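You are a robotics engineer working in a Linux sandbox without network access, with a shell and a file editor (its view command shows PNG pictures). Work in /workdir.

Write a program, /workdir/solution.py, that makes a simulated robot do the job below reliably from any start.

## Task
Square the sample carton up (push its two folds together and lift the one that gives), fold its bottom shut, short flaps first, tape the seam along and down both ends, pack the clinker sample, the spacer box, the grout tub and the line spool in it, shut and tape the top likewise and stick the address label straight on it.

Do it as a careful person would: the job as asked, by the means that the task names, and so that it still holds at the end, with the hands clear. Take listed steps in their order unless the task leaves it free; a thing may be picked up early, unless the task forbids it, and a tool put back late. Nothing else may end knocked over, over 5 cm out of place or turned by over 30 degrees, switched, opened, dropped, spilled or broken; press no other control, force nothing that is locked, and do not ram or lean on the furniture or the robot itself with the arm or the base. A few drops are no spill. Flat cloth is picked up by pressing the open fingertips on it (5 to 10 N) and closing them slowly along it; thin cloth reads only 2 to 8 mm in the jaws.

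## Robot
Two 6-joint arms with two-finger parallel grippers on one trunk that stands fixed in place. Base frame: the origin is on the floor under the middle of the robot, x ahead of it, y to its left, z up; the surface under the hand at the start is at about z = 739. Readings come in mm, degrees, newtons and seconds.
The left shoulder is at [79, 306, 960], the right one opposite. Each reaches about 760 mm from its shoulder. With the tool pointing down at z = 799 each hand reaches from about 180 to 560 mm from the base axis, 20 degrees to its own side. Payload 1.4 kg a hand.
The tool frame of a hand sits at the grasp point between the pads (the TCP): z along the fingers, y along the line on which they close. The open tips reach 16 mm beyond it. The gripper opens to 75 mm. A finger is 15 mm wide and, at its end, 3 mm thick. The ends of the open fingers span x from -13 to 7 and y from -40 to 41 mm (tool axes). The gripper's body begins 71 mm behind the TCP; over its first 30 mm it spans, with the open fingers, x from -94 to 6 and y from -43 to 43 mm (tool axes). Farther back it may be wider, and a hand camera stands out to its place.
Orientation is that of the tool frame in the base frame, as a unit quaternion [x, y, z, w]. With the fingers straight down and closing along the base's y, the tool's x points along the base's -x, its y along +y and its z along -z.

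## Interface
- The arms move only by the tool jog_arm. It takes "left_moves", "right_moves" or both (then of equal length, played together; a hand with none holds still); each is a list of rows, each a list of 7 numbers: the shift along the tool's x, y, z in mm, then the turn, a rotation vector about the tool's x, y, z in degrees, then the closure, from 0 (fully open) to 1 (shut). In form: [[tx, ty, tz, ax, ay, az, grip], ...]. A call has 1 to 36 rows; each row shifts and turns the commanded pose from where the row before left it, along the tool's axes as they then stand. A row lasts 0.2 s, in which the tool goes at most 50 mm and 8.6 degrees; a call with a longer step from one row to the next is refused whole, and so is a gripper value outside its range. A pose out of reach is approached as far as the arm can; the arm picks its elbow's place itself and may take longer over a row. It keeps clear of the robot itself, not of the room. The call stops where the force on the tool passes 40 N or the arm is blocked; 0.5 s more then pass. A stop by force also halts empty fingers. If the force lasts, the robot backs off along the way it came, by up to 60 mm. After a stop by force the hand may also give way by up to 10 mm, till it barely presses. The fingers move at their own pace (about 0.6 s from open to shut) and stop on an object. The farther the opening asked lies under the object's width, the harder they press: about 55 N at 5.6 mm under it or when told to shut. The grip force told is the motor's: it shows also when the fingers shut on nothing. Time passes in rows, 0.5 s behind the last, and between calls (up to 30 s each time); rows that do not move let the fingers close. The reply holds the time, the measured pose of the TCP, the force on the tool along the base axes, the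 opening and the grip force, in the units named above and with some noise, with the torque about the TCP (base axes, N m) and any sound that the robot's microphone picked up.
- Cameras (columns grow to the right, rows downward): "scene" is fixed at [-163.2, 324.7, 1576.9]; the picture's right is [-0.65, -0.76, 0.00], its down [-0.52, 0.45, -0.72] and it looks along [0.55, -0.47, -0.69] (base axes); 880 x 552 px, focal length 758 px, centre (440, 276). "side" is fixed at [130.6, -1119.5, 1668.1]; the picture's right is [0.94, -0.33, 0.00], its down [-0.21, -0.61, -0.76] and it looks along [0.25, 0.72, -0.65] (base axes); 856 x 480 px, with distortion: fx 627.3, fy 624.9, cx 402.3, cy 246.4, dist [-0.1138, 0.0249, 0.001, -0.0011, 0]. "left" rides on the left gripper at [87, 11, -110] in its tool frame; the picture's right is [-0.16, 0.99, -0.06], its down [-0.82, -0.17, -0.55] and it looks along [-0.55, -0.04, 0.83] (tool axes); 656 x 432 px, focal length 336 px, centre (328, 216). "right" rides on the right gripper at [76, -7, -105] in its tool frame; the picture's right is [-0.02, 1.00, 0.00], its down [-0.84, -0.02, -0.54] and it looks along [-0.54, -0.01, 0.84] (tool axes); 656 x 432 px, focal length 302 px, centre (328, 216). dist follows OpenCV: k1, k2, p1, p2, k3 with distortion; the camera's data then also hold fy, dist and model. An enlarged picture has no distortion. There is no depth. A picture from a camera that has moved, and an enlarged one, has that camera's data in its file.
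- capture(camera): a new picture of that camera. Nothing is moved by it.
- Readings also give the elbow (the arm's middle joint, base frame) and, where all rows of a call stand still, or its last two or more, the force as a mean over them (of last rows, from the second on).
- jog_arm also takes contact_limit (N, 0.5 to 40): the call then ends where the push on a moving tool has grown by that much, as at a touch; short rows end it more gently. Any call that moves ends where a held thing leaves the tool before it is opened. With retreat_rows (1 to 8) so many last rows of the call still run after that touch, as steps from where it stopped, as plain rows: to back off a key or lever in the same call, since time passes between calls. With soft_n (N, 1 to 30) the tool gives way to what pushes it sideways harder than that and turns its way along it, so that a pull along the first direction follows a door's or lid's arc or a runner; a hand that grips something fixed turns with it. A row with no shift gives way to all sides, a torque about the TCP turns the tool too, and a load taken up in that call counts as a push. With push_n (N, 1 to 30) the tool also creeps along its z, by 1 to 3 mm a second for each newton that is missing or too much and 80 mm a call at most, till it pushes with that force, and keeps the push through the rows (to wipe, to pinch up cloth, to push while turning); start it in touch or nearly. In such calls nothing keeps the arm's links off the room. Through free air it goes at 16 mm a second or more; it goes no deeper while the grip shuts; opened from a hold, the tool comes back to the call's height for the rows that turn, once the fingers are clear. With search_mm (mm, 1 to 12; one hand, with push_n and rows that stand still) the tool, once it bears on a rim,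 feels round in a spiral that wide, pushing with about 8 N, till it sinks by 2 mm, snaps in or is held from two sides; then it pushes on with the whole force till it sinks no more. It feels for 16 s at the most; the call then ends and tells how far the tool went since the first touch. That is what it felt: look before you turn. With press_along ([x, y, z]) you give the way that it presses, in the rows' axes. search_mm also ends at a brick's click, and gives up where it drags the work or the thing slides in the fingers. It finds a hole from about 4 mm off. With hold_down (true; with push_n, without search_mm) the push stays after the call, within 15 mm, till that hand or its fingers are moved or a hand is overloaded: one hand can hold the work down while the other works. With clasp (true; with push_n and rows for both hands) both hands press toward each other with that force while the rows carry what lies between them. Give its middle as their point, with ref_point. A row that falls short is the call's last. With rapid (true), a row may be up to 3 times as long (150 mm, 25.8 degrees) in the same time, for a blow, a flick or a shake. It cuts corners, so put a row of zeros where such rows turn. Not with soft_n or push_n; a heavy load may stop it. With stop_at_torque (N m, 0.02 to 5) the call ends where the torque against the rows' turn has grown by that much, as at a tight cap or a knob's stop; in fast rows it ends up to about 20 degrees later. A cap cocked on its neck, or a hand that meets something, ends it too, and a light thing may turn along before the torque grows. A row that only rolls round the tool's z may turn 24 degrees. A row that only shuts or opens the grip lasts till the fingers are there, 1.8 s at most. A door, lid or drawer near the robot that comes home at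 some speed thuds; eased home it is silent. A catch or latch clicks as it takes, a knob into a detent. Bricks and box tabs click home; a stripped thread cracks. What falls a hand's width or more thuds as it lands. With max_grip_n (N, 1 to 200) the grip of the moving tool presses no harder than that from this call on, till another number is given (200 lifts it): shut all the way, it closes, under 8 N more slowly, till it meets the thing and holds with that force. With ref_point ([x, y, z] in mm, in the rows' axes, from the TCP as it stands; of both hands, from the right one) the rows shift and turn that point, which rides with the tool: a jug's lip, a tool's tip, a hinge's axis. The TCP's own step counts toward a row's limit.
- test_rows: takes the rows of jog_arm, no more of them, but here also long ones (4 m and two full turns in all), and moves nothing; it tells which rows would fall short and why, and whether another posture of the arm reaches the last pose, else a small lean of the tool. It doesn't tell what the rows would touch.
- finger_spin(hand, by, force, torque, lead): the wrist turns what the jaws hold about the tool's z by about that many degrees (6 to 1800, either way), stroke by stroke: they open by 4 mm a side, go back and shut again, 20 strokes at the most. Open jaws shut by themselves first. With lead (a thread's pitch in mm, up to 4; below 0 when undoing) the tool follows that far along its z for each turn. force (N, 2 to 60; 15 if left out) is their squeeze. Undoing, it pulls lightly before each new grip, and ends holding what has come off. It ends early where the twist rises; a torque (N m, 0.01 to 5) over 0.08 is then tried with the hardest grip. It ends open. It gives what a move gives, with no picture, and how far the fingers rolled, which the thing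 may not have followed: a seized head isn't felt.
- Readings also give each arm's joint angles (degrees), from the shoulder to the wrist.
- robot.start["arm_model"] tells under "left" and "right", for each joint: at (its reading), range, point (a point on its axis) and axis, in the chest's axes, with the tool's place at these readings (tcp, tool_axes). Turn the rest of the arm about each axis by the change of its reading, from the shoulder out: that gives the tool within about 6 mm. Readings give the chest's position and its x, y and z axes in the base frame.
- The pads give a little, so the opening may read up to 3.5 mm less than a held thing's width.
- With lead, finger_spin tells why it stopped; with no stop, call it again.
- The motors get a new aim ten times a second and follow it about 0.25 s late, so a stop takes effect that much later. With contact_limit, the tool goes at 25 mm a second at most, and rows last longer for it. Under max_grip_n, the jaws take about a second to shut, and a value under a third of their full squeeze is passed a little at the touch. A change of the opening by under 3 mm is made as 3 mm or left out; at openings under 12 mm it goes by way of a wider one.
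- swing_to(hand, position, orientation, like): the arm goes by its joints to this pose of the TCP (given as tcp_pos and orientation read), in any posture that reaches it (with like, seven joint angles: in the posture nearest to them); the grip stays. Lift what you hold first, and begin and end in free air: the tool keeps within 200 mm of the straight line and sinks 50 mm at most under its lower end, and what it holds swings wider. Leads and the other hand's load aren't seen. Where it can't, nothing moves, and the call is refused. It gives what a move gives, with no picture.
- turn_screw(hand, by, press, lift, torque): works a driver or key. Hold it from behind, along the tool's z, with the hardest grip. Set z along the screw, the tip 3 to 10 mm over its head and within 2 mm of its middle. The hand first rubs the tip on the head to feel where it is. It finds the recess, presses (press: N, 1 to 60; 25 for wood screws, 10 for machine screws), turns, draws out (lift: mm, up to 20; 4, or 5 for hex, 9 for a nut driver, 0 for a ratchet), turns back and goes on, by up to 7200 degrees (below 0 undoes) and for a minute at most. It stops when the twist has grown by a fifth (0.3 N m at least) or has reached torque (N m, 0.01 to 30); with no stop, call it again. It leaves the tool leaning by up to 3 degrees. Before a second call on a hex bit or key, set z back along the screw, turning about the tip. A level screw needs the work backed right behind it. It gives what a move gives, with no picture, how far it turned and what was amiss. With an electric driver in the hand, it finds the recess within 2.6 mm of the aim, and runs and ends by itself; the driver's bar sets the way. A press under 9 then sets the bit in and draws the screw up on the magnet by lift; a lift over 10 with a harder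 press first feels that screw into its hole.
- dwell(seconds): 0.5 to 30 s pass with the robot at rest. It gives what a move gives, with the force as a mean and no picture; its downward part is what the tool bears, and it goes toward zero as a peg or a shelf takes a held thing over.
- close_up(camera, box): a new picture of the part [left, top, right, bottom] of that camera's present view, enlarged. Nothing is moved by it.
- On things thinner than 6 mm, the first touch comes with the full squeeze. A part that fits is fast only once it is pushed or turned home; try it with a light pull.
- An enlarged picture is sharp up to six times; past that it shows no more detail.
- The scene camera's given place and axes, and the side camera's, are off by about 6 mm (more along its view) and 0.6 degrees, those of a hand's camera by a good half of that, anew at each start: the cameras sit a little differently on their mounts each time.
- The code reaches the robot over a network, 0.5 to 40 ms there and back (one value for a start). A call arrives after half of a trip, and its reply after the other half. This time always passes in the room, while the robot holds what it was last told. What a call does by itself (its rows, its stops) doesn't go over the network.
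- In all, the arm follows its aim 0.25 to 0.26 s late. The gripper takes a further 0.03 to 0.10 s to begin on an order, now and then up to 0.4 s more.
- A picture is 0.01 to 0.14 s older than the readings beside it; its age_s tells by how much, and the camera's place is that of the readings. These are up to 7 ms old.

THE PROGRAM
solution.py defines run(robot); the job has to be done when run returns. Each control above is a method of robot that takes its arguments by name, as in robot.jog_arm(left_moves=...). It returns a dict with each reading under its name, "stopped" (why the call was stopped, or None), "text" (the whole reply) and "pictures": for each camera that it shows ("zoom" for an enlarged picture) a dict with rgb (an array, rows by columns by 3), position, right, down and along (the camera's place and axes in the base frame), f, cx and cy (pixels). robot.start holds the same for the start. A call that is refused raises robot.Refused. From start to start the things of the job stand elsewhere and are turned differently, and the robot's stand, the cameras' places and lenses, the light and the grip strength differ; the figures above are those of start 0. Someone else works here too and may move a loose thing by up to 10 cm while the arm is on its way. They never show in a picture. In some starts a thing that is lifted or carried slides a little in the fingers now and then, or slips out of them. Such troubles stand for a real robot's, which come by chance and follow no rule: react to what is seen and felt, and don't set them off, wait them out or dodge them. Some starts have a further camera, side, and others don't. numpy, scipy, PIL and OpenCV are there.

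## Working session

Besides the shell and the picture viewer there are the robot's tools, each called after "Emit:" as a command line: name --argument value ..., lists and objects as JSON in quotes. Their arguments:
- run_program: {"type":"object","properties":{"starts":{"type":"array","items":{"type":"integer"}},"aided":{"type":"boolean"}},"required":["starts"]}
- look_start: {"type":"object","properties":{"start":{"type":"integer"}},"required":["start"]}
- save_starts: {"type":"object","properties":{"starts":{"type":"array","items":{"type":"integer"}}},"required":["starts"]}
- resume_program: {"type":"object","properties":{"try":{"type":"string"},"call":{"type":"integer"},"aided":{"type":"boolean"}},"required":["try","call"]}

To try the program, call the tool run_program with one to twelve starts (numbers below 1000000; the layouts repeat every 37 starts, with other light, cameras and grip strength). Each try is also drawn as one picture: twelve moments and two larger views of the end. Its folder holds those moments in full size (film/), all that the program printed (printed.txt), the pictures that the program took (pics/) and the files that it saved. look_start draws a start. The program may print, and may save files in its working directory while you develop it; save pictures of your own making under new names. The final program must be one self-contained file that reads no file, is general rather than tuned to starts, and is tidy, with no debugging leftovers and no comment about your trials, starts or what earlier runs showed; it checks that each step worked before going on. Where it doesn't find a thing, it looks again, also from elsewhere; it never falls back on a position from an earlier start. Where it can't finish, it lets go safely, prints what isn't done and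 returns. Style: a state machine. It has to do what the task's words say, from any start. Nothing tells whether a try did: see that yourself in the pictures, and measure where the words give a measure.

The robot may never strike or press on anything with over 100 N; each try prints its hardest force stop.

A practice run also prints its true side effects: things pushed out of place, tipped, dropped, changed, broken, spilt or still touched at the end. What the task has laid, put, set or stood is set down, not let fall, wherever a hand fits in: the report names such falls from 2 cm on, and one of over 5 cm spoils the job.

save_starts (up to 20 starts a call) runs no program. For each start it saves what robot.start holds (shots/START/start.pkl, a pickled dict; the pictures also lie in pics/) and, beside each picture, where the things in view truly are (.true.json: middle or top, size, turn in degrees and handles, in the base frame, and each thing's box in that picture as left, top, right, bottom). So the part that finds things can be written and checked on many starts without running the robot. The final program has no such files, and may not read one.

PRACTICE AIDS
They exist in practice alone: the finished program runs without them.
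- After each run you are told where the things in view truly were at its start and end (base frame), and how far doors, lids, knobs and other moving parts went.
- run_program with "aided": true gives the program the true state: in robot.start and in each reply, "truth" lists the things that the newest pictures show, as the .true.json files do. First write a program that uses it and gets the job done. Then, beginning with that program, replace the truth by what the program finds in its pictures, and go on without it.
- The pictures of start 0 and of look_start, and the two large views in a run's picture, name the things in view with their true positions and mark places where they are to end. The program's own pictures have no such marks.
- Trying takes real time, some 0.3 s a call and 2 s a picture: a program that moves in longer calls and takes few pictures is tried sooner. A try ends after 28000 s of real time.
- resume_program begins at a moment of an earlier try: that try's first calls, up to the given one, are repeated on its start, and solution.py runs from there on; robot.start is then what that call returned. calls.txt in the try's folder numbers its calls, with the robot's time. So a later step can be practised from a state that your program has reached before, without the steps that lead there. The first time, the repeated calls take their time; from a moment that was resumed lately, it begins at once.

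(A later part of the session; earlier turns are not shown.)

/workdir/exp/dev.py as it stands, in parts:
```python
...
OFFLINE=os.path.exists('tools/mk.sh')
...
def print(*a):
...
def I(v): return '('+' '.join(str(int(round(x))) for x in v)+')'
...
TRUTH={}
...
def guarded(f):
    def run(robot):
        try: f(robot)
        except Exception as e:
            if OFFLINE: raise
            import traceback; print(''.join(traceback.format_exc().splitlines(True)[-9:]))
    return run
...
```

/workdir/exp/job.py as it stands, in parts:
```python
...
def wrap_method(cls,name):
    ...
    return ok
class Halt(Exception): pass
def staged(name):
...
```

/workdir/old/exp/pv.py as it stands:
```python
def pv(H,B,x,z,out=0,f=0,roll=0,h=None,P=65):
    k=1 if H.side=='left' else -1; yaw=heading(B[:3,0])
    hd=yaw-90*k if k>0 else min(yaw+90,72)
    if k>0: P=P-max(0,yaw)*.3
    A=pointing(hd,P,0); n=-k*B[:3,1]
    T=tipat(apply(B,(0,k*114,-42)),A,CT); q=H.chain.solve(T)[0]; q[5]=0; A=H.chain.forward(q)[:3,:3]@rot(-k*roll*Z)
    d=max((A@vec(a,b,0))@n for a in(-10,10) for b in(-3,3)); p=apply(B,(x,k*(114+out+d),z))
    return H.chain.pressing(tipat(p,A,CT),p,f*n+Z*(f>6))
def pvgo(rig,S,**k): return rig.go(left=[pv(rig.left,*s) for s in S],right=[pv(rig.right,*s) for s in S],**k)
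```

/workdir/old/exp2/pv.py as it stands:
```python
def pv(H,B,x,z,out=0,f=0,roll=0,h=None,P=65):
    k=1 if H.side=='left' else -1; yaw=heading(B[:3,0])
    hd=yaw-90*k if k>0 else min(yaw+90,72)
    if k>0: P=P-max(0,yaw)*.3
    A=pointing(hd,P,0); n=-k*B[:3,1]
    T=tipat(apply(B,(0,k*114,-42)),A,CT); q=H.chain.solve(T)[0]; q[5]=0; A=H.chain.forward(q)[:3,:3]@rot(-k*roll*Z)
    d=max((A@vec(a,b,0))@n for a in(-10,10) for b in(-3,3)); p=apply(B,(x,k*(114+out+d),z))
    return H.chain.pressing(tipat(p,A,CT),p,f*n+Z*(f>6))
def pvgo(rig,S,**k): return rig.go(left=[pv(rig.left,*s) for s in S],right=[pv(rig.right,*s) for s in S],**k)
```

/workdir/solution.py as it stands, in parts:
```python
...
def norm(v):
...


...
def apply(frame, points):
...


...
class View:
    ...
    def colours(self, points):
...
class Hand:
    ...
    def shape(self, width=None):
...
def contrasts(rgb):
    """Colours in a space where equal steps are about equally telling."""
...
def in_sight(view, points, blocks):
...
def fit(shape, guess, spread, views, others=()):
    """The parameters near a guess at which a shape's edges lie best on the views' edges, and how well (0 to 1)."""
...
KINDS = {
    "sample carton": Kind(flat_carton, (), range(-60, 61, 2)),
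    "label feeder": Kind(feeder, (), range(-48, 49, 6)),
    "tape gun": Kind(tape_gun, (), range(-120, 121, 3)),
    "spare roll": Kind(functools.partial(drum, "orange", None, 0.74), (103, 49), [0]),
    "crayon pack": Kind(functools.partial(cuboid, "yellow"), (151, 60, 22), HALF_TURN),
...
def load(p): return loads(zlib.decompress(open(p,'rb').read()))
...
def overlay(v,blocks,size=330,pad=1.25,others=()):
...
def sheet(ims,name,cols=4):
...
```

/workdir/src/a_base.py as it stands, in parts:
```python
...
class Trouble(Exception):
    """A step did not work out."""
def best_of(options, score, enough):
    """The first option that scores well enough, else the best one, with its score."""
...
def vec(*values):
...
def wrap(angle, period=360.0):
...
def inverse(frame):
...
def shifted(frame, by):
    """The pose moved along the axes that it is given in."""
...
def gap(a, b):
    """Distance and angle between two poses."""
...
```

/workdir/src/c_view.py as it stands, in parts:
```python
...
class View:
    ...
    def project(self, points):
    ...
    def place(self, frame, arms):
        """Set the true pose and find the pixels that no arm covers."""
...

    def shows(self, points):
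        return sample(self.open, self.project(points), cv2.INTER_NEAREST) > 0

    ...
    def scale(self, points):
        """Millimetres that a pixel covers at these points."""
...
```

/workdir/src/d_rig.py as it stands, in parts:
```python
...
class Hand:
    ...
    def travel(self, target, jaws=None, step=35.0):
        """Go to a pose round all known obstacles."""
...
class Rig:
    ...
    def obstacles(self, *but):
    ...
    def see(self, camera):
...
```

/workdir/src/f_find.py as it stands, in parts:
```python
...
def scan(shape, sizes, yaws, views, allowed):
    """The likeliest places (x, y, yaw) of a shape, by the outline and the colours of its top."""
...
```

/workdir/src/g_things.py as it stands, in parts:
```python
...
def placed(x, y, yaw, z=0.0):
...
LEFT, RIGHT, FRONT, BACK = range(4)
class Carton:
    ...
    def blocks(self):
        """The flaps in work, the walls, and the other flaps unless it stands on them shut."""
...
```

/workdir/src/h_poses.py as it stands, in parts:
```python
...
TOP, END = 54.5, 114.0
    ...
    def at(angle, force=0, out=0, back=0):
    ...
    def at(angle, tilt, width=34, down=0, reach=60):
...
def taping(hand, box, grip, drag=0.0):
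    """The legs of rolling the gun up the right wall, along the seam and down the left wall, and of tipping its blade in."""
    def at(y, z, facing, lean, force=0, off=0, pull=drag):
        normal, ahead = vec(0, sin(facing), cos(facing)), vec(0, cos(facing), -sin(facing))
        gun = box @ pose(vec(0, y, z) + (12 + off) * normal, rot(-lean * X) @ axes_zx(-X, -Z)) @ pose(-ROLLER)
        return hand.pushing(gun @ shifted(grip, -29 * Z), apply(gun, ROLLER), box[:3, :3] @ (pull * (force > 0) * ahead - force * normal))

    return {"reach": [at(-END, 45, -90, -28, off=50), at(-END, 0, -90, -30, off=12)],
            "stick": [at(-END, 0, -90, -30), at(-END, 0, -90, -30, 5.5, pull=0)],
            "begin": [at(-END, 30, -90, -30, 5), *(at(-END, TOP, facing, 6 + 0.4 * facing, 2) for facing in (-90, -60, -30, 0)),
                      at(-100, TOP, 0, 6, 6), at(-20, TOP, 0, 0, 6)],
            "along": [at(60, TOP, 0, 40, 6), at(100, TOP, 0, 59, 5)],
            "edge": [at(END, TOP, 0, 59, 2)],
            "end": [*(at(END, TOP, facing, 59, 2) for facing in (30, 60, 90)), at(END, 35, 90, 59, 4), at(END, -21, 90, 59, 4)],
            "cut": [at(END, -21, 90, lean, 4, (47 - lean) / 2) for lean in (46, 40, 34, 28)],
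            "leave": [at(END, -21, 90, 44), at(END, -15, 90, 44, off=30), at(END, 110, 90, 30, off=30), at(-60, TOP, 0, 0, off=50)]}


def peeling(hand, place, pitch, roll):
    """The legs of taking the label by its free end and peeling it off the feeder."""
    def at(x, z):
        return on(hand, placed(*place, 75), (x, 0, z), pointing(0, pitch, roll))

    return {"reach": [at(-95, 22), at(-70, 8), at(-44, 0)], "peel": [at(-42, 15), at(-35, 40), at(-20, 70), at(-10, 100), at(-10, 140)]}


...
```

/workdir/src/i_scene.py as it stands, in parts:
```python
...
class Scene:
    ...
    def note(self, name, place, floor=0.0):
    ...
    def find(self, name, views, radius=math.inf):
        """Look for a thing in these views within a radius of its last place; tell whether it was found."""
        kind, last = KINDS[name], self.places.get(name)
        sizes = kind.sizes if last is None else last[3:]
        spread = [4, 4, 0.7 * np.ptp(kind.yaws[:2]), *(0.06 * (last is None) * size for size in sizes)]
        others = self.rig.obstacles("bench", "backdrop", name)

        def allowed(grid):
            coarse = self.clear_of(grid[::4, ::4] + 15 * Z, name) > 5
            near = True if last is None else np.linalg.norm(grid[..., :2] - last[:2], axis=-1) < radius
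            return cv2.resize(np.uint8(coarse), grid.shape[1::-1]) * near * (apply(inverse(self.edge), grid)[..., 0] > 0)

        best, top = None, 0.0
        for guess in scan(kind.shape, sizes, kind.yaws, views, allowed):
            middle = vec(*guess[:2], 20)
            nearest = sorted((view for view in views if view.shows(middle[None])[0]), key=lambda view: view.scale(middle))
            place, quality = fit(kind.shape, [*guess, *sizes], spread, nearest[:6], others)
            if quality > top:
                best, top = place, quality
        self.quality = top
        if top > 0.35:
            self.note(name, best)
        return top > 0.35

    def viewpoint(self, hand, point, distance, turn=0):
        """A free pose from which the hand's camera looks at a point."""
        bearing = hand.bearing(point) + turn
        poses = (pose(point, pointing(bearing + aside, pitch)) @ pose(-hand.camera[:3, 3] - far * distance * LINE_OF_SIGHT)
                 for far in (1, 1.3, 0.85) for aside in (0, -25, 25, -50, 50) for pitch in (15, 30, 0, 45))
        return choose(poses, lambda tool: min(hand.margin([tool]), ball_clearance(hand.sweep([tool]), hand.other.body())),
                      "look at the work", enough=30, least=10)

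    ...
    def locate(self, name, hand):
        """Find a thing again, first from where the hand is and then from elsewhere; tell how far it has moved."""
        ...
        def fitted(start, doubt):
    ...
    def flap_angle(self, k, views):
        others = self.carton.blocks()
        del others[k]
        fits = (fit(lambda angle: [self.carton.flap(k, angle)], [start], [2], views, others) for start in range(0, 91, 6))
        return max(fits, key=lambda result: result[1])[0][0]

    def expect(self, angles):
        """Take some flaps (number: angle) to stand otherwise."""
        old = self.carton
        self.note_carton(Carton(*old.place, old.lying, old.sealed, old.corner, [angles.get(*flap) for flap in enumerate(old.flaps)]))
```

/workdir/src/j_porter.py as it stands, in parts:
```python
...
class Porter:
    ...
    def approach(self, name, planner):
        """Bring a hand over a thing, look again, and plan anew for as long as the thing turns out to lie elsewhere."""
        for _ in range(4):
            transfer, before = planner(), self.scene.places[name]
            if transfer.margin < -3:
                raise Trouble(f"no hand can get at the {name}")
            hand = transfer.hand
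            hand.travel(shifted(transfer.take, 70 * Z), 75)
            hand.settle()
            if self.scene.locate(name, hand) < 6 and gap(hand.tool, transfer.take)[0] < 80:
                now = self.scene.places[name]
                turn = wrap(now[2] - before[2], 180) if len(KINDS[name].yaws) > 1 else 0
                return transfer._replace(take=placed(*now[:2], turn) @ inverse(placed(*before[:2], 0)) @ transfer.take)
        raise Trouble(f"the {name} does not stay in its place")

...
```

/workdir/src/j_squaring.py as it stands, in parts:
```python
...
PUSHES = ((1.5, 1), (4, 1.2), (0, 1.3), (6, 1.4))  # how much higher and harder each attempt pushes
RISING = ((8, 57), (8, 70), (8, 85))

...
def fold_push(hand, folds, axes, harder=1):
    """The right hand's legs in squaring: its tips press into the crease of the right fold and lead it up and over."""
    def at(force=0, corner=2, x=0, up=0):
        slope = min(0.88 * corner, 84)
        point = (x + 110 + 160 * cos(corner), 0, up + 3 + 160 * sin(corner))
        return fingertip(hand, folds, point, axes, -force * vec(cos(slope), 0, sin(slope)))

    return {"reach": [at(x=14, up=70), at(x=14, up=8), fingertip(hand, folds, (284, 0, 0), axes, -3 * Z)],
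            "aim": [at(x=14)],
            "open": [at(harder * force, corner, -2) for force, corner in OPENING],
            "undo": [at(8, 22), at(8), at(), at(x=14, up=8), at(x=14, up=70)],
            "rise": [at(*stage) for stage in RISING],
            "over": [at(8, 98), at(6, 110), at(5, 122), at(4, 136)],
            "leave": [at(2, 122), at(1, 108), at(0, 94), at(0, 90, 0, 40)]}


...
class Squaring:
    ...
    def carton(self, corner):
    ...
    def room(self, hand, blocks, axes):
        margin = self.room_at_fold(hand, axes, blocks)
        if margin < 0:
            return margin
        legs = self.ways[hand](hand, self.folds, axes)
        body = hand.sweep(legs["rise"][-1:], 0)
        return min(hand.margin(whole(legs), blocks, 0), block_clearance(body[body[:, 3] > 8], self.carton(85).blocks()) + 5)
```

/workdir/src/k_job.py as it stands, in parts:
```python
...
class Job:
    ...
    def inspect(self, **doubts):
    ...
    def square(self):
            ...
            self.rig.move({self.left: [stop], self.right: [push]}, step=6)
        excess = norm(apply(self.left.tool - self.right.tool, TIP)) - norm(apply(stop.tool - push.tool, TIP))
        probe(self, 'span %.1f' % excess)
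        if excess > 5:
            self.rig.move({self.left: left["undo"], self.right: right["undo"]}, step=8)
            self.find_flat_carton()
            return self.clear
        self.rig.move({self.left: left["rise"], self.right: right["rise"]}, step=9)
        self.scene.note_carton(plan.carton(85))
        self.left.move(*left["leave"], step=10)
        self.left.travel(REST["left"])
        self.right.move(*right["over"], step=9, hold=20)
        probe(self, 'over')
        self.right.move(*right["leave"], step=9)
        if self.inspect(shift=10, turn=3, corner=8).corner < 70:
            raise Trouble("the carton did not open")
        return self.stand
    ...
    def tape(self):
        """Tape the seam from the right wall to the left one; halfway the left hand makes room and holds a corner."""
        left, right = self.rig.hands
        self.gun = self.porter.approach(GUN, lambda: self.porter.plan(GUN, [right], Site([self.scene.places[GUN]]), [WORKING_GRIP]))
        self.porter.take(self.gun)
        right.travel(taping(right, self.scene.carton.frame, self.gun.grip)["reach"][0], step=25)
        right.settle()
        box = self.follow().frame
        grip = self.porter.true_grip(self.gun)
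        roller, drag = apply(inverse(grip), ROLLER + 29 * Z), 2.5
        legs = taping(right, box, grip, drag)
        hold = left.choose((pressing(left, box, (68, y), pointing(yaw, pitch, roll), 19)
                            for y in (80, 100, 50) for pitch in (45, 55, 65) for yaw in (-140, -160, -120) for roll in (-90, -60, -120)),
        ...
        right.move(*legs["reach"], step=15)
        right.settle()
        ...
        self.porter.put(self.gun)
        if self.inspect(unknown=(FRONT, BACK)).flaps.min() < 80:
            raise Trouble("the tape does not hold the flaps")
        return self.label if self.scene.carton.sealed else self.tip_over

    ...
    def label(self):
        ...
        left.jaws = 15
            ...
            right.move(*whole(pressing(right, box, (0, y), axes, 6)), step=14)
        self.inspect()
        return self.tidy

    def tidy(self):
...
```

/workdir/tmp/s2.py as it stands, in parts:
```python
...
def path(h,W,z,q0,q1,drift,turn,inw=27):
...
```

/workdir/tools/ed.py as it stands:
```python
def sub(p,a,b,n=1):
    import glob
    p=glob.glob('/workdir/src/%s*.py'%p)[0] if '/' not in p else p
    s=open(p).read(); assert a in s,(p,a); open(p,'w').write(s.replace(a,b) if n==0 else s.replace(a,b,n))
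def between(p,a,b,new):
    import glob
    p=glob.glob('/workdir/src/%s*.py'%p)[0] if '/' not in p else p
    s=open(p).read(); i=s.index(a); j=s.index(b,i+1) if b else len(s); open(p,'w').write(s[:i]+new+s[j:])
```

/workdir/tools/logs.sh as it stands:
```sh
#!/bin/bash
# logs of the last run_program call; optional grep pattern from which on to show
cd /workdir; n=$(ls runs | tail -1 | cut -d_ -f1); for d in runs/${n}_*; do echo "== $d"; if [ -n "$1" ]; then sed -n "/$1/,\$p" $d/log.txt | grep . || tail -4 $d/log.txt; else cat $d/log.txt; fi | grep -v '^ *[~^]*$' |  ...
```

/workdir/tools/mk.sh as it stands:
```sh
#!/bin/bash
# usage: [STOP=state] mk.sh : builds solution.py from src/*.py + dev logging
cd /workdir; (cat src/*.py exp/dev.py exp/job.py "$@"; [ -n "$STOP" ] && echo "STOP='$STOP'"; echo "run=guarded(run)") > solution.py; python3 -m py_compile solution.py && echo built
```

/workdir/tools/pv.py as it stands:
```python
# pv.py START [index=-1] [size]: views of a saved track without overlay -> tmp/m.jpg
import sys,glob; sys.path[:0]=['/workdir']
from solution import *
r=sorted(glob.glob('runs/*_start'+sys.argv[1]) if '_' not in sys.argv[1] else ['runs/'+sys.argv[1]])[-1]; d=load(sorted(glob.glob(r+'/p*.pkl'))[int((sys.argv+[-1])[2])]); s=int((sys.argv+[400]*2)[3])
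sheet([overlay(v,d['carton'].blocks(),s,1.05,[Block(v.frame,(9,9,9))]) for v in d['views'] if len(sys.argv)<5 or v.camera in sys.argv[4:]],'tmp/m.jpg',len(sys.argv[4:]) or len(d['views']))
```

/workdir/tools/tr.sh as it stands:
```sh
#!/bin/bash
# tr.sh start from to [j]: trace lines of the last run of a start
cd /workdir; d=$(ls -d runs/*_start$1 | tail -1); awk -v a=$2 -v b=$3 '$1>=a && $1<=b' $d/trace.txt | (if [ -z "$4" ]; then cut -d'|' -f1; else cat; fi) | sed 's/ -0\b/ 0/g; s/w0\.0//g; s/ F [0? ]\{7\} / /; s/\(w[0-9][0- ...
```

```bash
cd /workdir && cat > tmp/e.py <<'E'
exec(open('tools/ed.py').read())
sub('i_','''        others = self.carton.blocks()
        del''','''        """The angle at which a flap shows best; the expected one has the benefit of the doubt."""
        others = self.carton.blocks()
        del''')
sub('i_','return max(fits, key=lambda result: result[1])[0][0]','return max((quality + 0.08 * (abs(angle - self.carton.flaps[k]) < 12), angle) for (angle,), quality in fits)[1]')
between('h_','''            "edge": [at(END, TOP''','def peeling(','''            "edge": [at(END + 11, TOP, 0, 59, 1.5)],
            "end": [at(END, 45, 90, 59, 1), at(END, 30, 90, 59, 4), at(END, -22, 90, 59, 4)],
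            "cut": [at(END, z, 90, lean, 4, (42 - lean) / 2) for z, lean in ((-20, 40), (-16, 34), (-12, 32), (-7, 30), (0, 28), (8, 26))],
            "leave": [at(END, -8, 90, 40, off=30), at(END, 110, 90, 30, off=30), at(-60, TOP, 0, 0, off=50)]}


''')
sub('k_','ROLLER + 29 * Z), 2.5','ROLLER + 29 * Z), 0.4')
sub('j_s','RISING = ((8, 57), (8, 70), (8, 85))','RISING = ((8, 57), (8, 70), (10, 82), (14, 92))')
sub('j_s','[at(8, 98), at(6, 110)','[at(12, 100), at(8, 110)')
sub('k_','plan.carton(85)','plan.carton(90)')
sub('j_s','self.carton(85).blocks()) + 5','self.carton(90).blocks()) + 7')
sub('exp/dev.py',"print(''.join(traceback.format_exc().splitlines(True)[-9:]))","print('>'.join(f.name for f in traceback.extract_tb(e.__traceback__) if f.name not in('run','_','<lambda>')) if isinstance(e,Trouble) else ''.join(traceback.format_exc().splitlines(True)[-9:]))")
E
python3 tmp/e.py && STOP=ready_gun tools/mk.sh && timeout 300 python3 tools/dry.py 13 23 2 14 && tools/mk.sh
```

```text
built
13 n46 2s W1 sq 0/35/0 0/16/-36
23 n47 5s W0 sq 0/35/0 0/16/0
2 n87 16s W1 (-19 7 -16) L:sam L:spo sq 0/35/0 0/16/-36
14 n45 5s W5 sq 0/35/0 0/16/-24
built
```

Emit:
run_program --starts '[13,23]' --aided true

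```text
start 13: the program ran to its end; ended at 704 s after 555 calls; force stops 0; side effects: none; picture: runs/074_start13/film.png
truly, at the start (base frame, mm): sample carton middle [433.0, -211.0, 735.0], turned -91.0 degrees; clinker sample middle [396.0, 40.0, 746.0], turned 93.0 degrees; sample carton inside top [388.0, -210.0, 817.0], turned -91.0 degrees; spacer box middle [555.0, 14.0, 752.0], turned 4.0 degrees; grout tub middle [470.0, 186.0, 751.0], turned -150.0 degrees; line spool middle [346.0, 216.0, 753.0], turned -103.0 degrees; address label middle [588.0, 133.0, 809.0], turned -103.0 degrees; sample carton left bottom flap middle [346.0, -179.0, 742.0], turned to 0.0 degrees (shut 90.0, open 0.0); sample carton front bottom flap middle [341.0, -209.0, 735.0], turned to 0.0 degrees (shut 90.0, open 0.0); sample carton left wall middle [433.0, -181.0, 742.0], turned to 2.0 degrees (shut 90.0, open 0.0); sample carton back bottom flap middle [338.0, -369.0, 745.0], turned to 0.0 degrees (shut 90.0, open 0.0); sample carton back wall middle [429.0, -371.0, 745.0], turned to 178.0 degrees (shut 90.0, open 0.0); sample carton right bottom flap middle [341.0, -399.0, 738.0], turned to -0.0 degrees (shut 90.0, open 0.0); sample carton left top flap middle [521.0, -183.0, 742.0], turned to 0.0 degrees (shut 90.0, open 0.0); sample carton right wall middle [428.0, -402.0, 738.0], turned to 2.0 degrees (shut 90.0, open 0.0); sample carton front top flap middle [524.0, -213.0, 735.0], turned to 0.0 degrees (shut 90.0, open 0.0)
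truly, at the end (base frame, mm): sample carton middle [402.0, -253.0, 865.0], turned -61.0 degrees; clinker sample middle [396.0, 40.0, 746.0], turned 93.0 degrees; sample carton inside top [473.0, -213.0, 910.0], turned -61.0 degrees; spacer box middle [555.0, 14.0, 752.0], turned 4.0 degrees; grout tub middle [470.0, 186.0, 751.0], turned -150.0 degrees; line spool middle [346.0, 216.0, 753.0], turned -103.0 degrees; address label middle [588.0, 133.0, 809.0], turned -103.0 degrees; sample carton front bottom flap middle [437.0, -233.0, 916.0], turned to 90.2 degrees (shut 90.0, open 0.0); sample carton right bottom flap middle [510.0, -277.0, 912.0], turned to 90.0 degrees (shut 90.0, open 0.0); sample carton left bottom flap middle [439.0, -154.0, 912.0], turned to 90.0 degrees (shut 90.0, open 0.0); sample carton back bottom flap middle [512.0, -198.0, 916.0], turned to 90.3 degrees (shut 90.0, open 0.0); sample carton right wall middle [529.0, -313.0, 865.0], turned to 88.0 degrees (shut 90.0, open 0.0); sample carton front top flap middle [402.0, -252.0, 774.0], turned to 1.0 degrees (shut 90.0, open 0.0); sample carton left wall middle [420.0, -117.0, 865.0], turned to 88.0 degrees (shut 90.0, open 0.0); sample carton right top flap middle [528.0, -313.0, 778.0], turned to -0.0 degrees (shut 90.0, open 0.0); sample carton back wall middle [547.0, -178.0, 865.0], turned to 92.0 degrees (shut 90.0, open 0.0)
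truly, parts that move: sample carton left bottom flap turns from 90 (shut) to 0 (open) degrees: 0 at the start, 0 to 126 on the way, 90 at the end; sample carton front bottom flap turns from 90 (shut) to 0 (open) degrees: 0 at the start, -0.9 to 90.3 on the way, 90.2 at the end; sample carton left wall turns from 90 (shut) to 0 (open) degrees: 2 at the start, 2 to 135 on the way, 88 at the end; sample carton back bottom flap turns from 90 (shut) to 0 (open) degrees: 0 at the start, -4 to 90.3 on the way, 90.3 at the end; sample carton back wall turns from 90 (shut) to 0 (open) degrees: 178 at the start, 45 to 178 on the way, 92 at the end; sample carton right bottom flap turns from 90 (shut) to 0 (open) degrees: -0 at the start, -0 to 125.4 on the way, 90 at the end; sample carton left top flap turns from 90 (shut) to 0 (open) degrees: 0 at the start, 0 to 0 on the way, 0 at the end; sample carton right wall turns from 90 (shut) to 0 (open) degrees: 2 at the start, 2 to 135 on the way, 88 at the end

start 23: the program ran to its end; ended at 366 s after 267 calls; force stops 0; side effects: none; picture: runs/074_start23/film.png
truly, at the start (base frame, mm): sample carton middle [434.0, -96.0, 751.0], turned -84.0 degrees; clinker sample middle [366.0, 97.0, 761.0], turned 67.0 degrees; sample carton inside top [390.0, -100.0, 832.0], turned -84.0 degrees; spacer box middle [455.0, 182.0, 767.0], turned -148.0 degrees; grout tub middle [386.0, 288.0, 767.0], turned 45.0 degrees; line spool middle [625.0, 12.0, 767.0], turned -45.0 degrees; address label middle [585.0, 139.0, 824.0], turned -85.0 degrees; sample carton left bottom flap middle [344.0, -75.0, 757.0], turned to 0.0 degrees (shut 90.0, open 0.0); sample carton front bottom flap middle [343.0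, -105.0, 751.0], turned to 0.0 degrees (shut 90.0, open 0.0); sample carton left wall middle [431.0, -66.0, 757.0], turned to 2.0 degrees (shut 90.0, open 0.0); sample carton back bottom flap middle [359.0, -264.0, 760.0], turned to 0.0 degrees (shut 90.0, open 0.0); sample carton left top flap middle [518.0, -58.0, 757.0], turned to 0.0 degrees (shut 90.0, open 0.0); sample carton back wall middle [450.0, -255.0, 760.0], turned to 178.0 degrees (shut 90.0, open 0.0); sample carton front top flap middle [525.0, -87.0, 751.0], turned to 0.0 degrees (shut 90.0, open 0.0); sample carton right bottom flap middle [366.0, -294.0, 753.0], turned to -0.0 degrees (shut 90.0, open 0.0); sample carton right wall middle [453.0, -285.0, 753.0], turned to 2.0 degrees (shut 90.0, open 0.0)
truly, at the end (base frame, mm): sample carton middle [418.0, -224.0, 880.0], turned -59.0 degrees; clinker sample middle [366.0, 97.0, 761.0], turned 67.0 degrees; sample carton inside top [488.0, -182.0, 925.0], turned -59.0 degrees; spacer box middle [455.0, 182.0, 767.0], turned -148.0 degrees; grout tub middle [386.0, 288.0, 767.0], turned 45.0 degrees; line spool middle [625.0, 12.0, 767.0], turned -45.0 degrees; address label middle [585.0, 139.0, 824.0], turned -85.0 degrees; sample carton right bottom flap middle [551.0, -289.0, 968.0], turned to -0.0 degrees (shut 90.0, open 0.0); sample carton right wall middle [551.0, -289.0, 880.0], turned to 81.1 degrees (shut 90.0, open 0.0); sample carton front bottom flap middle [418.0, -224.0, 972.0], turned to 0.0 degrees (shut 90.0, open 0.0); red tape gun middle [540.0, -533.0, 778.0], turned 72.0 degrees; sample carton right top flap middle [551.0, -289.0, 793.0], turned to -0.0 degrees (shut 90.0, open 0.0); sample carton back bottom flap middle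 [570.0, -162.0, 972.0], turned to 0.3 degrees (shut 90.0, open 0.0); crayon pack middle [520.0, 355.0, 759.0], turned 13.0 degrees; sample carton front top flap middle [419.0, -223.0, 789.0], turned to 1.7 degrees (shut 90.0, open 0.0); sample carton back wall middle [570.0, -162.0, 880.0], turned to 98.9 degrees (shut 90.0, open 0.0)
truly, parts that move: sample carton left bottom flap turns from 90 (shut) to 0 (open) degrees: 0 at the start, 0 to 0 on the way, 0 at the end; sample carton front bottom flap turns from 90 (shut) to 0 (open) degrees: 0 at the start, 0 to 0.1 on the way, 0 at the end; sample carton left wall turns from 90 (shut) to 0 (open) degrees: 2 at the start, 2 to 135 on the way, 81.1 at the end; sample carton back bottom flap turns from 90 (shut) to 0 (open) degrees: 0 at the start, -7.6 to 13.1 on the way, 0.3 at the end; sample carton left top flap turns from 90 (shut) to 0 (open) degrees: 0 at the start, 0 to 1.3 on the way, 1.3 at the end; sample carton back wall turns from 90 (shut) to 0 (open) degrees: 178 at the start, 45 to 178 on the way, 98.9 at the end; sample carton front top flap turns from 90 (shut) to 0 (open) degrees: 0 at the start, 0 to 1.7 on the way, 1.7 at the end; sample carton right bottom flap turns from 90 (shut) to 0 (open) degrees: -0 at the start, -0 to -0 on the way, -0 at the end
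```

```bash
cd /workdir && tools/logs.sh TAPE
```

```text
== runs/074_start13
441 TAPE
  448 find tape gun (429 -552 20) q0.66 err (1 2 -1)
  472 track (472 -220 28) W88 (90 90 90 90) q0.48 | true d(-1 0 1)(0 0 0) W88 F 90 90 90 90
  slip tape gun (-3 0 3 0 0 0) q0.50 true centre (-34 -9 33)(-127 -26 33)
  481 stick d(-1 0 1)(0 0 0) W88 F 90 90 90 90 L(-2 62 50)f(0 2 21)w48.6 roller(0 -121 -2) lean -30 f(0 -6 -4) 
  486 begun (4 0)  L(-2 61 51)f(-1 1 21)w48.6 roller(-1 -24 64) lean 1 f(1 -1 2) rip, riprip, rip, rip
  509 edge lag 2 0.2  L(73 76 52)f(0 -1 19) roller(-6 123 57) lean 59 f(0 -1 -5) rip, rip, rip, rip, riprip, rip
  512 end lag 1 0.1  L(73 76 52)f(1 0 18) roller(-5 121 -22) lean 60 f(0 3 -3) rip
  515 cut  L(73 76 51)f(0 -1 18) roller(-1 121 -13) lean 42 f(0 5 -3) 
  518 cut  L(73 76 51)f(0 -1 18) roller(4 123 -6) lean 35 f(-1 4 -3) snap
  554 track (472 -220 29) W88 (90 90 47 91) q0.45 | true d(-1 0 1)(0 0 0) W88 F 90 90 90 90
  TROUBLE the tape does not hold the flaps
  556 trouble  
tape
== runs/074_start23
  266 find tape gun (528 -493 71) q0.63 err (2 3 0)
  TROUBLE the tape gun does not stay in its place
  268 trouble d(-1 0 1)(0 0 0) W81 
ready_gun>shift_gun>bring>approach
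```

```bash
cd /workdir && tools/logs.sh SQUARE | sed -n '/start23/,$p'; tools/tr.sh 23 215 262 | cut -c1-100 | grep -v ' L('; python3 tools/pv.py 13 -1 450 left scene side
```

```text
== runs/074_start23
119 SQUARE
  162 span -3.6 d(50 26 -1)(0 0 0) W41 L(-56 169 1)f(6 8 -2) R(52 -167 2)f(4 -7 1) 
  171 over d(-24 51 -2)(0 0 0) W135 R(57 -53 3)f(11 -3 0) 
  183 track (417 -97 5) W88 (0 0 0 0) q0.51 | true d(-1 0 -1)(0 0 0) W88 F 0 0 0 0
183 STAND
  194 light d(-1 0 -3)(-1 0 0) W87 F 0 0 0 -8 R(84 1 95)f(0 0 0)w8.2 
  214 track (478 -191 31) W81 (0 0 0 1) q0.53 | true d(-1 0 1)(0 0 0) W81 F 0 0 0 0
214 READY_GUN
  221 find tape gun (526 -494 71) q0.32 err (0 0 0)
  226 find tape gun (528 -493 72) q0.63 err (2 3 0)
  233 find tape gun (528 -493 72) q0.31 err (0 0 0)
  238 find tape gun (528 -493 71) q0.63 err (2 4 -1)
  249 find tape gun (528 -493 71) q0.32 err (0 0 0)
  254 find tape gun (527 -493 71) q0.62 err (1 3 -1)
  261 find tape gun (527 -493 71) q0.30 err (0 0 0)
  266 find tape gun (528 -493 71) q0.63 err (2 3 0)
  TROUBLE the tape gun does not stay in its place
  268 trouble d(-1 0 1)(0 0 0) W81 
ready_gun>shift_gun>bring>approach
217 travel<approach R(-168 -373 -47)e(1 0 0)f(-1 5 0)w75 d(-1 0 1)(0 0 0) W81  
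222 travel<look R(-160 -216 109)e(0 0 -2)f(2 -2 2)w75 d(-1 0 1)(0 0 0) W81  
224 look<locate R(-160 -216 109)e(0 0 -2)f(1 -1 1)w75 d(-1 0 1)(0 0 0) W81  
229 travel<approach R(-166 -374 -46)e(0 1 0)f(-2 4 0)w75 d(-1 0 1)(0 0 0) W81  
234 travel<look R(-158 -217 111)e(0 0 -1)f(1 -1 1)w75 d(-1 0 1)(0 0 0) W81  
236 look<locate R(-158 -216 111)e(0 0 -1)f(1 -1 0)w75 d(-1 0 1)(0 0 0) W81  
241 travel<approach R(-165 -376 -46)e(1 -2 1)f(1 -2 2)w75 d(-1 0 1)(0 0 0) W81  
243 settle<approach R(-166 -373 -49)e(0 0 -3)f(1 -1 0)w75 d(-1 0 1)(0 0 0) W81  
245 settle<approach R(-166 -372 -49)e(0 2 -2)f(0 1 0)w75 d(-1 0 1)(0 0 0) W81  
250 travel<look R(-158 -214 108)e(0 2 -3)f(-1 0 -1)w75 d(-1 0 1)(0 0 0) W81  
252 look<locate R(-158 -214 108)e(0 2 -3)f(0 0 0)w75 d(-1 0 1)(0 0 0) W81  
257 travel<approach R(-167 -374 -45)e(0 0 2)f(-2 6 0)w75 d(-1 0 1)(0 0 0) W81  
262 travel<look R(-159 -215 109)e(-1 1 -3)f(1 -2 2)w75 d(-1 0 1)(0 0 0) W81  
```

View /workdir/tmp/m.jpg

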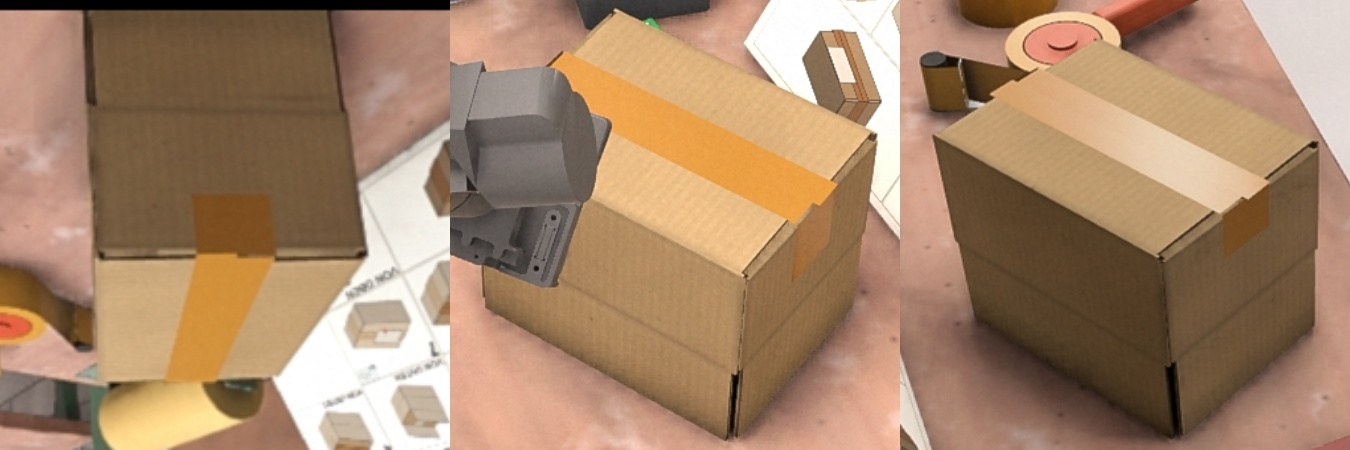

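```bash
cd /workdir && cat > tmp/q.py <<'E'
import sys; sys.path[:0]=['/workdir']
from solution import *
import glob,time
ims=[]
for f in sorted(glob.glob('runs/074_start23/f*.pkl'))[:1]+sorted(glob.glob('runs/071_start13/f*.pkl'))[:1]:
    d=load(f); V=d['views']; n=d['name']; p=d['places'][n]; O=[b for k,B in d['things'].items() if k not in(n,'bench','backdrop') for b in B]
    print(fit(KINDS[n].shape,p,[4,4,2],V,O),[round(fit(KINDS[n].shape,p,[4,4,2],[v],O)[1],2) for v in V])
    ims+=[overlay(v,KINDS[n].shape(*p),300,1.3,O) for v in V]+[np.zeros((300,300,3),np.uint8)]*(3-len(V))
sheet(ims,'tmp/m.jpg',6)
for f in ['runs/074_start13','runs/073_start13']:
  for i in (-1,-2):
    d=load(sorted(glob.glob(f+'/p*.pkl'))[i]); c=d['carton']; B=c.blocks()
    S=np.array([(0,-115,28),*((0,y,55.5) for y in (-90,-45,0,45,90)),(0,115,28)],float)
    for v in d['views']:
        P=apply(c.frame,S[:,None,None]+np.array([-45,0,45.])[:,None,None]*X+np.linspace(-6,6,5)[:,None]*X)
        seen=in_sight(v,P.reshape(-1,3),B).reshape(len(S),-1).all(1); C=contrasts(v.colours(P)).mean(2)
        e=np.linalg.norm(C[:,[0,2]]-C[:,1:2],axis=2).min(1)
        print(v.camera,*['%.2f'%x if s else '-' for x,s in zip(e,seen)],end=' | ')
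    print()
E
python3 tmp/q.py
```

```text
(array([ 526.6, -494.5,   71.3]), np.float32(0.5852132)) [np.float32(0.62), np.float32(0.48), np.float32(0.51)]
(array([ 429.8, -550.3,   20.9]), np.float32(0.49136394)) [np.float32(0.61), np.float32(0.5), np.float32(0.38)]Traceback (most recent call last):
  File "/workdir/tmp/q.py", line 18, in <module>
    print(v.camera,*['%.2f'%x if s else '-' for x,s in zip(e,seen)],end=' | ')
    ~~~~~^^^^^^^^^^^^^^^^^^^^^^^^^^^^^^^^^^^^^^^^^^^^^^^^^^^^^^^^^^^^^^^^^^^^^
TypeError: print() got an unexpected keyword argument 'end'
```

View /workdir/tmp/m.jpg

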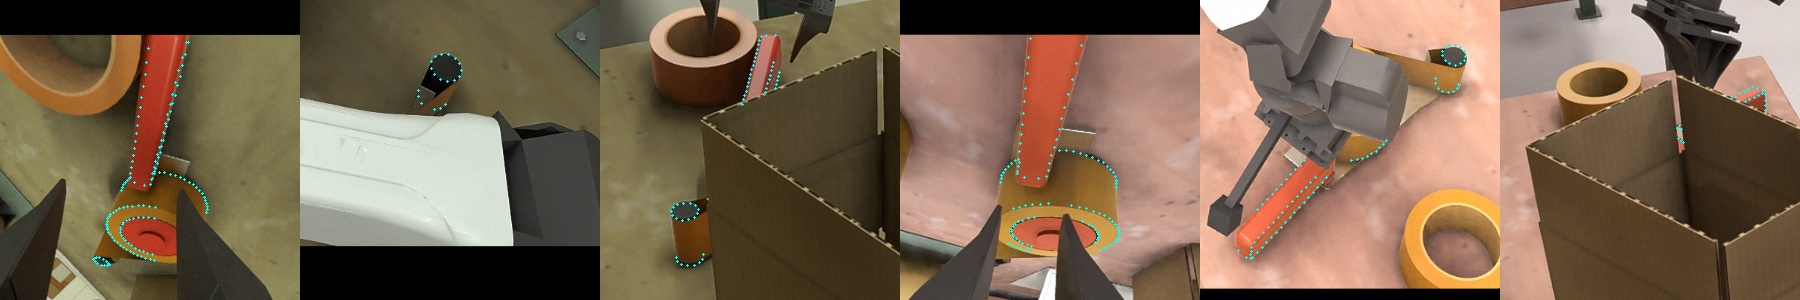

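```bash
cd /workdir && sed -i 's/^        print(v.camera/        builtins.print(v.camera/; /^ims=\[\]/,/^sheet/d' tmp/q.py && python3 tmp/q.py
```

```text
left - - - - - 0.51 0.42 | right - - - - - - - | scene 0.14 - - - - - - | side - 0.09 0.10 0.23 0.31 0.27 0.36 | 
left - - - - - 0.05 0.04 | right - - - - - - - | scene - - - - - - - | side - 0.03 - - - 0.05 0.04 | 
left - - - - - 0.52 - | right - - - - - - - | scene - - - - - - - | side - 0.09 0.12 0.23 0.30 0.26 - | 
left - - - - - 0.07 - | right - - - - - - - | scene - - - - - - - | side - 0.05 - - - 0.04 - | 
```

```bash
cd /workdir
cat > tmp/e.py <<'E'
exec(open('tools/ed.py').read())
between('i_','        best, top = None, 0.0','    def viewpoint','''        def fitted(guess):
            middle = vec(*guess[:2], 20)
            nearest = sorted((view for view in views if view.frames(middle)), key=lambda view: view.scale(middle))
            return fit(kind.shape, [*guess, *sizes], spread, nearest[:6], others)

        def fits():
            if last is not None:
                yield fitted(last[:3])
            yield from map(fitted, scan(kind.shape, sizes, kind.yaws, views, allowed))

        best, quality = best_of(fits(), lambda result: result[1], math.inf if last is None else 0.45)
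        self.quality = quality
        if quality > 0.35:
            self.note(name, best[0])
        return quality > 0.35

''')
sub('c_','    def shows(','''    def frames(self, point):
        return (np.abs(self.project(point) / self.rgb.shape[1::-1] - 0.5) < 0.55).all()

    def shows(''')
sub('i_','    def expect(','''    def contrast(self, spot, aside):
        """How much a spot of the carton stands out from the card on both sides of it in the last views; None if unseen."""
        points = apply(self.carton.frame, spot + (vec(-aside, 0, aside)[:, None] + np.arange(-6, 7, 3))[..., None] * X)
        colours = [contrasts(view.colours(points)).mean(1) for view in self.views
                   if in_sight(view, points.reshape(-1, 3), self.rig.obstacles("bench", "backdrop")).all()]
        return max((min(norm(middle - one), norm(middle - other)) for one, middle, other in colours), default=None)

    def tape_shows(self):
        """Whether the last views show tape along the seam and, as far as they are in sight, on both end walls."""
        top, ends = ([value > 0.075 for value in (self.contrast(spot, 45) for spot in spots) if value is not None]
                     for spots in ([(0, y, TOP + 2) for y in range(-90, 91, 30)], [(0, y, 33) for y in (-END - 3, END + 3)]))
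        return 2 * sum(top) > len(top) and all(ends)

    def expect(''')
sub('k_','''        if self.inspect(unknown=(FRONT, BACK)).flaps.min() < 80:
            raise Trouble("the tape does not hold the flaps")''','''        self.inspect()
        if not self.scene.tape_shows():
            raise Trouble("the tape does not lie along the seam and down both ends")''')
sub('h_','(42 - lean) / 2) for z, lean','(42 - lean) / 2, 1.5) for z, lean')
between('j_p','            if self.scene.locate(name, hand) < 6','        raise Trouble(f"the {name} does not stay','''            if self.scene.locate(name, hand) < 6:
                now = self.scene.places[name]
                turn = wrap(now[2] - before[2], 180) if len(KINDS[name].yaws) > 1 else 0
                take = placed(*now[:2], turn) @ inverse(placed(*before[:2], 0)) @ transfer.take
                if gap(hand.tool, take)[0] > 80:
                    hand.travel(shifted(take, 70 * Z))
                return transfer._replace(take=take)
''')
sub('exp/job.py','class Halt','''@wrap_method(Porter,'put')
def _(old,self,t):
    old(self,t)
    if t.site.floor and TRUTH and not OFFLINE:
        TRUTH.pop(t.name,0); self.rig.see(t.hand.side); u=TRUTH.get(t.name); c=self.scene.carton
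        print('  put',t.name,'m%d'%t.margin,u and I(apply(inverse(c.frame)@GAUGE[0],u['centre']))+' yaw %d'%wrap(u['yaw']-c.place[2]+90,180))
class Halt''')
E
python3 tmp/e.py && tools/mk.sh
```

```text
built
```

Emit:
run_program --starts '[13,23]' --aided true

```text
start 13: the program ran to its end; ended at 1348 s after 1163 calls; force stops 0; side effects: none; picture: runs/075_start13/film.png
truly, at the start (base frame, mm): sample carton middle [433.0, -211.0, 735.0], turned -91.0 degrees; clinker sample middle [396.0, 40.0, 746.0], turned 93.0 degrees; sample carton inside top [388.0, -210.0, 817.0], turned -91.0 degrees; spacer box middle [555.0, 14.0, 752.0], turned 4.0 degrees; grout tub middle [470.0, 186.0, 751.0], turned -150.0 degrees; line spool middle [346.0, 216.0, 753.0], turned -103.0 degrees; address label middle [588.0, 133.0, 809.0], turned -103.0 degrees; sample carton left bottom flap middle [346.0, -179.0, 742.0], turned to 0.0 degrees (shut 90.0, open 0.0); sample carton front bottom flap middle [341.0, -209.0, 735.0], turned to 0.0 degrees (shut 90.0, open 0.0); sample carton left wall middle [433.0, -181.0, 742.0], turned to 2.0 degrees (shut 90.0, open 0.0); sample carton back bottom flap middle [338.0, -369.0, 745.0], turned to 0.0 degrees (shut 90.0, open 0.0); sample carton back wall middle [429.0, -371.0, 745.0], turned to 178.0 degrees (shut 90.0, open 0.0); sample carton right bottom flap middle [341.0, -399.0, 738.0], turned to -0.0 degrees (shut 90.0, open 0.0); sample carton left top flap middle [521.0, -183.0, 742.0], turned to 0.0 degrees (shut 90.0, open 0.0); sample carton right wall middle [428.0, -402.0, 738.0], turned to 2.0 degrees (shut 90.0, open 0.0); sample carton front top flap middle [524.0, -213.0,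 735.0], turned to 0.0 degrees (shut 90.0, open 0.0)
truly, at the end (base frame, mm): sample carton middle [590.0, 2.0, 786.0], turned -53.0 degrees; clinker sample middle [486.0, -40.0, 752.0], turned 125.0 degrees; sample carton inside top [525.0, -47.0, 742.0], turned -53.0 degrees; spacer box middle [562.0, -24.0, 759.0], turned 124.0 degrees; grout tub middle [559.0, -110.0, 758.0], turned 154.0 degrees; line spool middle [511.0, 35.0, 760.0], turned -7.0 degrees; address label middle [588.0, 133.0, 809.0], turned -103.0 degrees; sample carton left top flap middle [481.0, 11.0, 833.0], turned to 90.0 degrees (shut 90.0, open 0.0); sample carton left wall middle [457.0, 44.0, 786.0], turned to 90.7 degrees (shut 90.0, open 0.0); sample carton back top flap middle [490.0, -70.0, 837.0], turned to 90.2 degrees (shut 90.0, open 0.0); sample carton back wall middle [458.0, -94.0, 786.0], turned to 89.3 degrees (shut 90.0, open 0.0); sample carton front top flap middle [558.0, -22.0, 837.0], turned to 90.3 degrees (shut 90.0, open 0.0); sample carton left bottom flap middle [481.0, 11.0, 739.0], turned to 89.7 degrees (shut 90.0, open 0.0); red tape gun middle [406.0, -567.0, 763.0], turned 21.0 degrees; sample carton right top flap middle [567.0, -103.0, 833.0], turned to 90.0 degrees (shut 90.0, open 0.0); sample carton back bottom flap middle [490.0, -70.0, 735.0], turned to 90.0 degrees (shut 90.0, open 0.0)
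truly, parts that move: sample carton left bottom flap turns from 90 (shut) to 0 (open) degrees: 0 at the start, 0 to 124.7 on the way, 89.7 at the end; sample carton front bottom flap turns from 90 (shut) to 0 (open) degrees: 0 at the start, -2 to 90.3 on the way, 90 at the end; sample carton left wall turns from 90 (shut) to 0 (open) degrees: 2 at the start, 2 to 135 on the way, 90.7 at the end; sample carton back bottom flap turns from 90 (shut) to 0 (open) degrees: 0 at the start, -3.4 to 90.3 on the way, 90 at the end; sample carton back wall turns from 90 (shut) to 0 (open) degrees: 178 at the start, 45 to 178 on the way, 89.3 at the end; sample carton right bottom flap turns from 90 (shut) to 0 (open) degrees: -0 at the start, -0 to 123.8 on the way, 89.7 at the end; sample carton left top flap turns from 90 (shut) to 0 (open) degrees: 0 at the start, -1.6 to 121.6 on the way, 90 at the end; sample carton right wall turns from 90 (shut) to 0 (open) degrees: 2 at the start, 2 to 135 on the way, 90.7 at the end

start 23: the program ran to its end; ended at 467 s after 387 calls; force stops 0; side effects: sample carton back bottom is still touched; picture: runs/075_start23/film.png
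truly, at the start (base frame, mm): sample carton middle [434.0, -96.0, 751.0], turned -84.0 degrees; clinker sample middle [366.0, 97.0, 761.0], turned 67.0 degrees; sample carton inside top [390.0, -100.0, 832.0], turned -84.0 degrees; spacer box middle [455.0, 182.0, 767.0], turned -148.0 degrees; grout tub middle [386.0, 288.0, 767.0], turned 45.0 degrees; line spool middle [625.0, 12.0, 767.0], turned -45.0 degrees; address label middle [585.0, 139.0, 824.0], turned -85.0 degrees; sample carton left bottom flap middle [344.0, -75.0, 757.0], turned to 0.0 degrees (shut 90.0, open 0.0); sample carton front bottom flap middle [343.0, -105.0, 751.0], turned to 0.0 degrees (shut 90.0, open 0.0); sample carton left wall middle [431.0, -66.0, 757.0], turned to 2.0 degrees (shut 90.0, open 0.0); sample carton back bottom flap middle [359.0, -264.0, 760.0], turned to 0.0 degrees (shut 90.0, open 0.0); sample carton left top flap middle [518.0, -58.0, 757.0], turned to 0.0 degrees (shut 90.0, open 0.0); sample carton back wall middle [450.0, -255.0, 760.0], turned to 178.0 degrees (shut 90.0, open 0.0); sample carton front top flap middle [525.0, -87.0, 751.0], turned to 0.0 degrees (shut 90.0, open 0.0); sample carton right bottom flap middle [366.0, -294.0, 753.0], turned to -0.0 degrees (shut 90.0, open 0.0); sample carton right wall middle [453.0, -285.0, 753.0], turned to 2.0 degrees (shut 90.0, open 0.0)
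truly, at the end (base frame, mm): sample carton middle [387.0, -200.0, 880.0], turned -86.0 degrees; clinker sample middle [366.0, 97.0, 761.0], turned 67.0 degrees; sample carton inside top [469.0, -194.0, 925.0], turned -86.0 degrees; spacer box middle [455.0, 182.0, 767.0], turned -148.0 degrees; grout tub middle [386.0, 288.0, 767.0], turned 45.0 degrees; line spool middle [625.0, 12.0, 767.0], turned -45.0 degrees; address label middle [585.0, 139.0, 824.0], turned -85.0 degrees; sample carton right bottom flap middle [476.0, -269.0, 927.0], turned to 90.0 degrees (shut 90.0, open 0.0); sample carton back bottom flap middle [511.0, -198.0, 931.0], turned to 90.3 degrees (shut 90.0, open 0.0); sample carton left bottom flap middle [462.0, -127.0, 927.0], turned to 90.0 degrees (shut 90.0, open 0.0); sample carton left wall middle [461.0, -86.0, 880.0], turned to 87.6 degrees (shut 90.0, open 0.0); sample carton back wall middle [551.0, -195.0, 880.0], turned to 92.4 degrees (shut 90.0, open 0.0); sample carton right wall middle [478.0, -309.0, 880.0], turned to 87.6 degrees (shut 90.0, open 0.0); sample carton front bottom flap middle [414.0, -199.0, 962.0], turned to 40.3 degrees (shut 90.0, open 0.0); sample carton left top flap middle [461.0, -87.0, 793.0], turned to 1.1 degrees (shut 90.0, open 0.0); sample carton back top flap middle [548.0, -195.0, 789.0], turned to 4.1 degrees (shut 90.0, open 0.0)
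truly, parts that move: sample carton left bottom flap turns from 90 (shut) to 0 (open) degrees: 0 at the start, 0 to 125.5 on the way, 90 at the end; sample carton front bottom flap turns from 90 (shut) to 0 (open) degrees: 0 at the start, -3 to 71.1 on the way, 40.3 at the end; sample carton left wall turns from 90 (shut) to 0 (open) degrees: 2 at the start, 2 to 135 on the way, 87.6 at the end; sample carton back bottom flap turns from 90 (shut) to 0 (open) degrees: 0 at the start, -8.8 to 90.3 on the way, 90.3 at the end; sample carton left top flap turns from 90 (shut) to 0 (open) degrees: 0 at the start, 0 to 1.2 on the way, 1.1 at the end; sample carton back wall turns from 90 (shut) to 0 (open) degrees: 178 at the start, 45 to 178 on the way, 92.4 at the end; sample carton front top flap turns from 90 (shut) to 0 (open) degrees: 0 at the start, -0.8 to 2.6 on the way, -0.8 at the end; sample carton right bottom flap turns from 90 (shut) to 0 (open) degrees: -0 at the start, -0.9 to 125.7 on the way, 90 at the end
```

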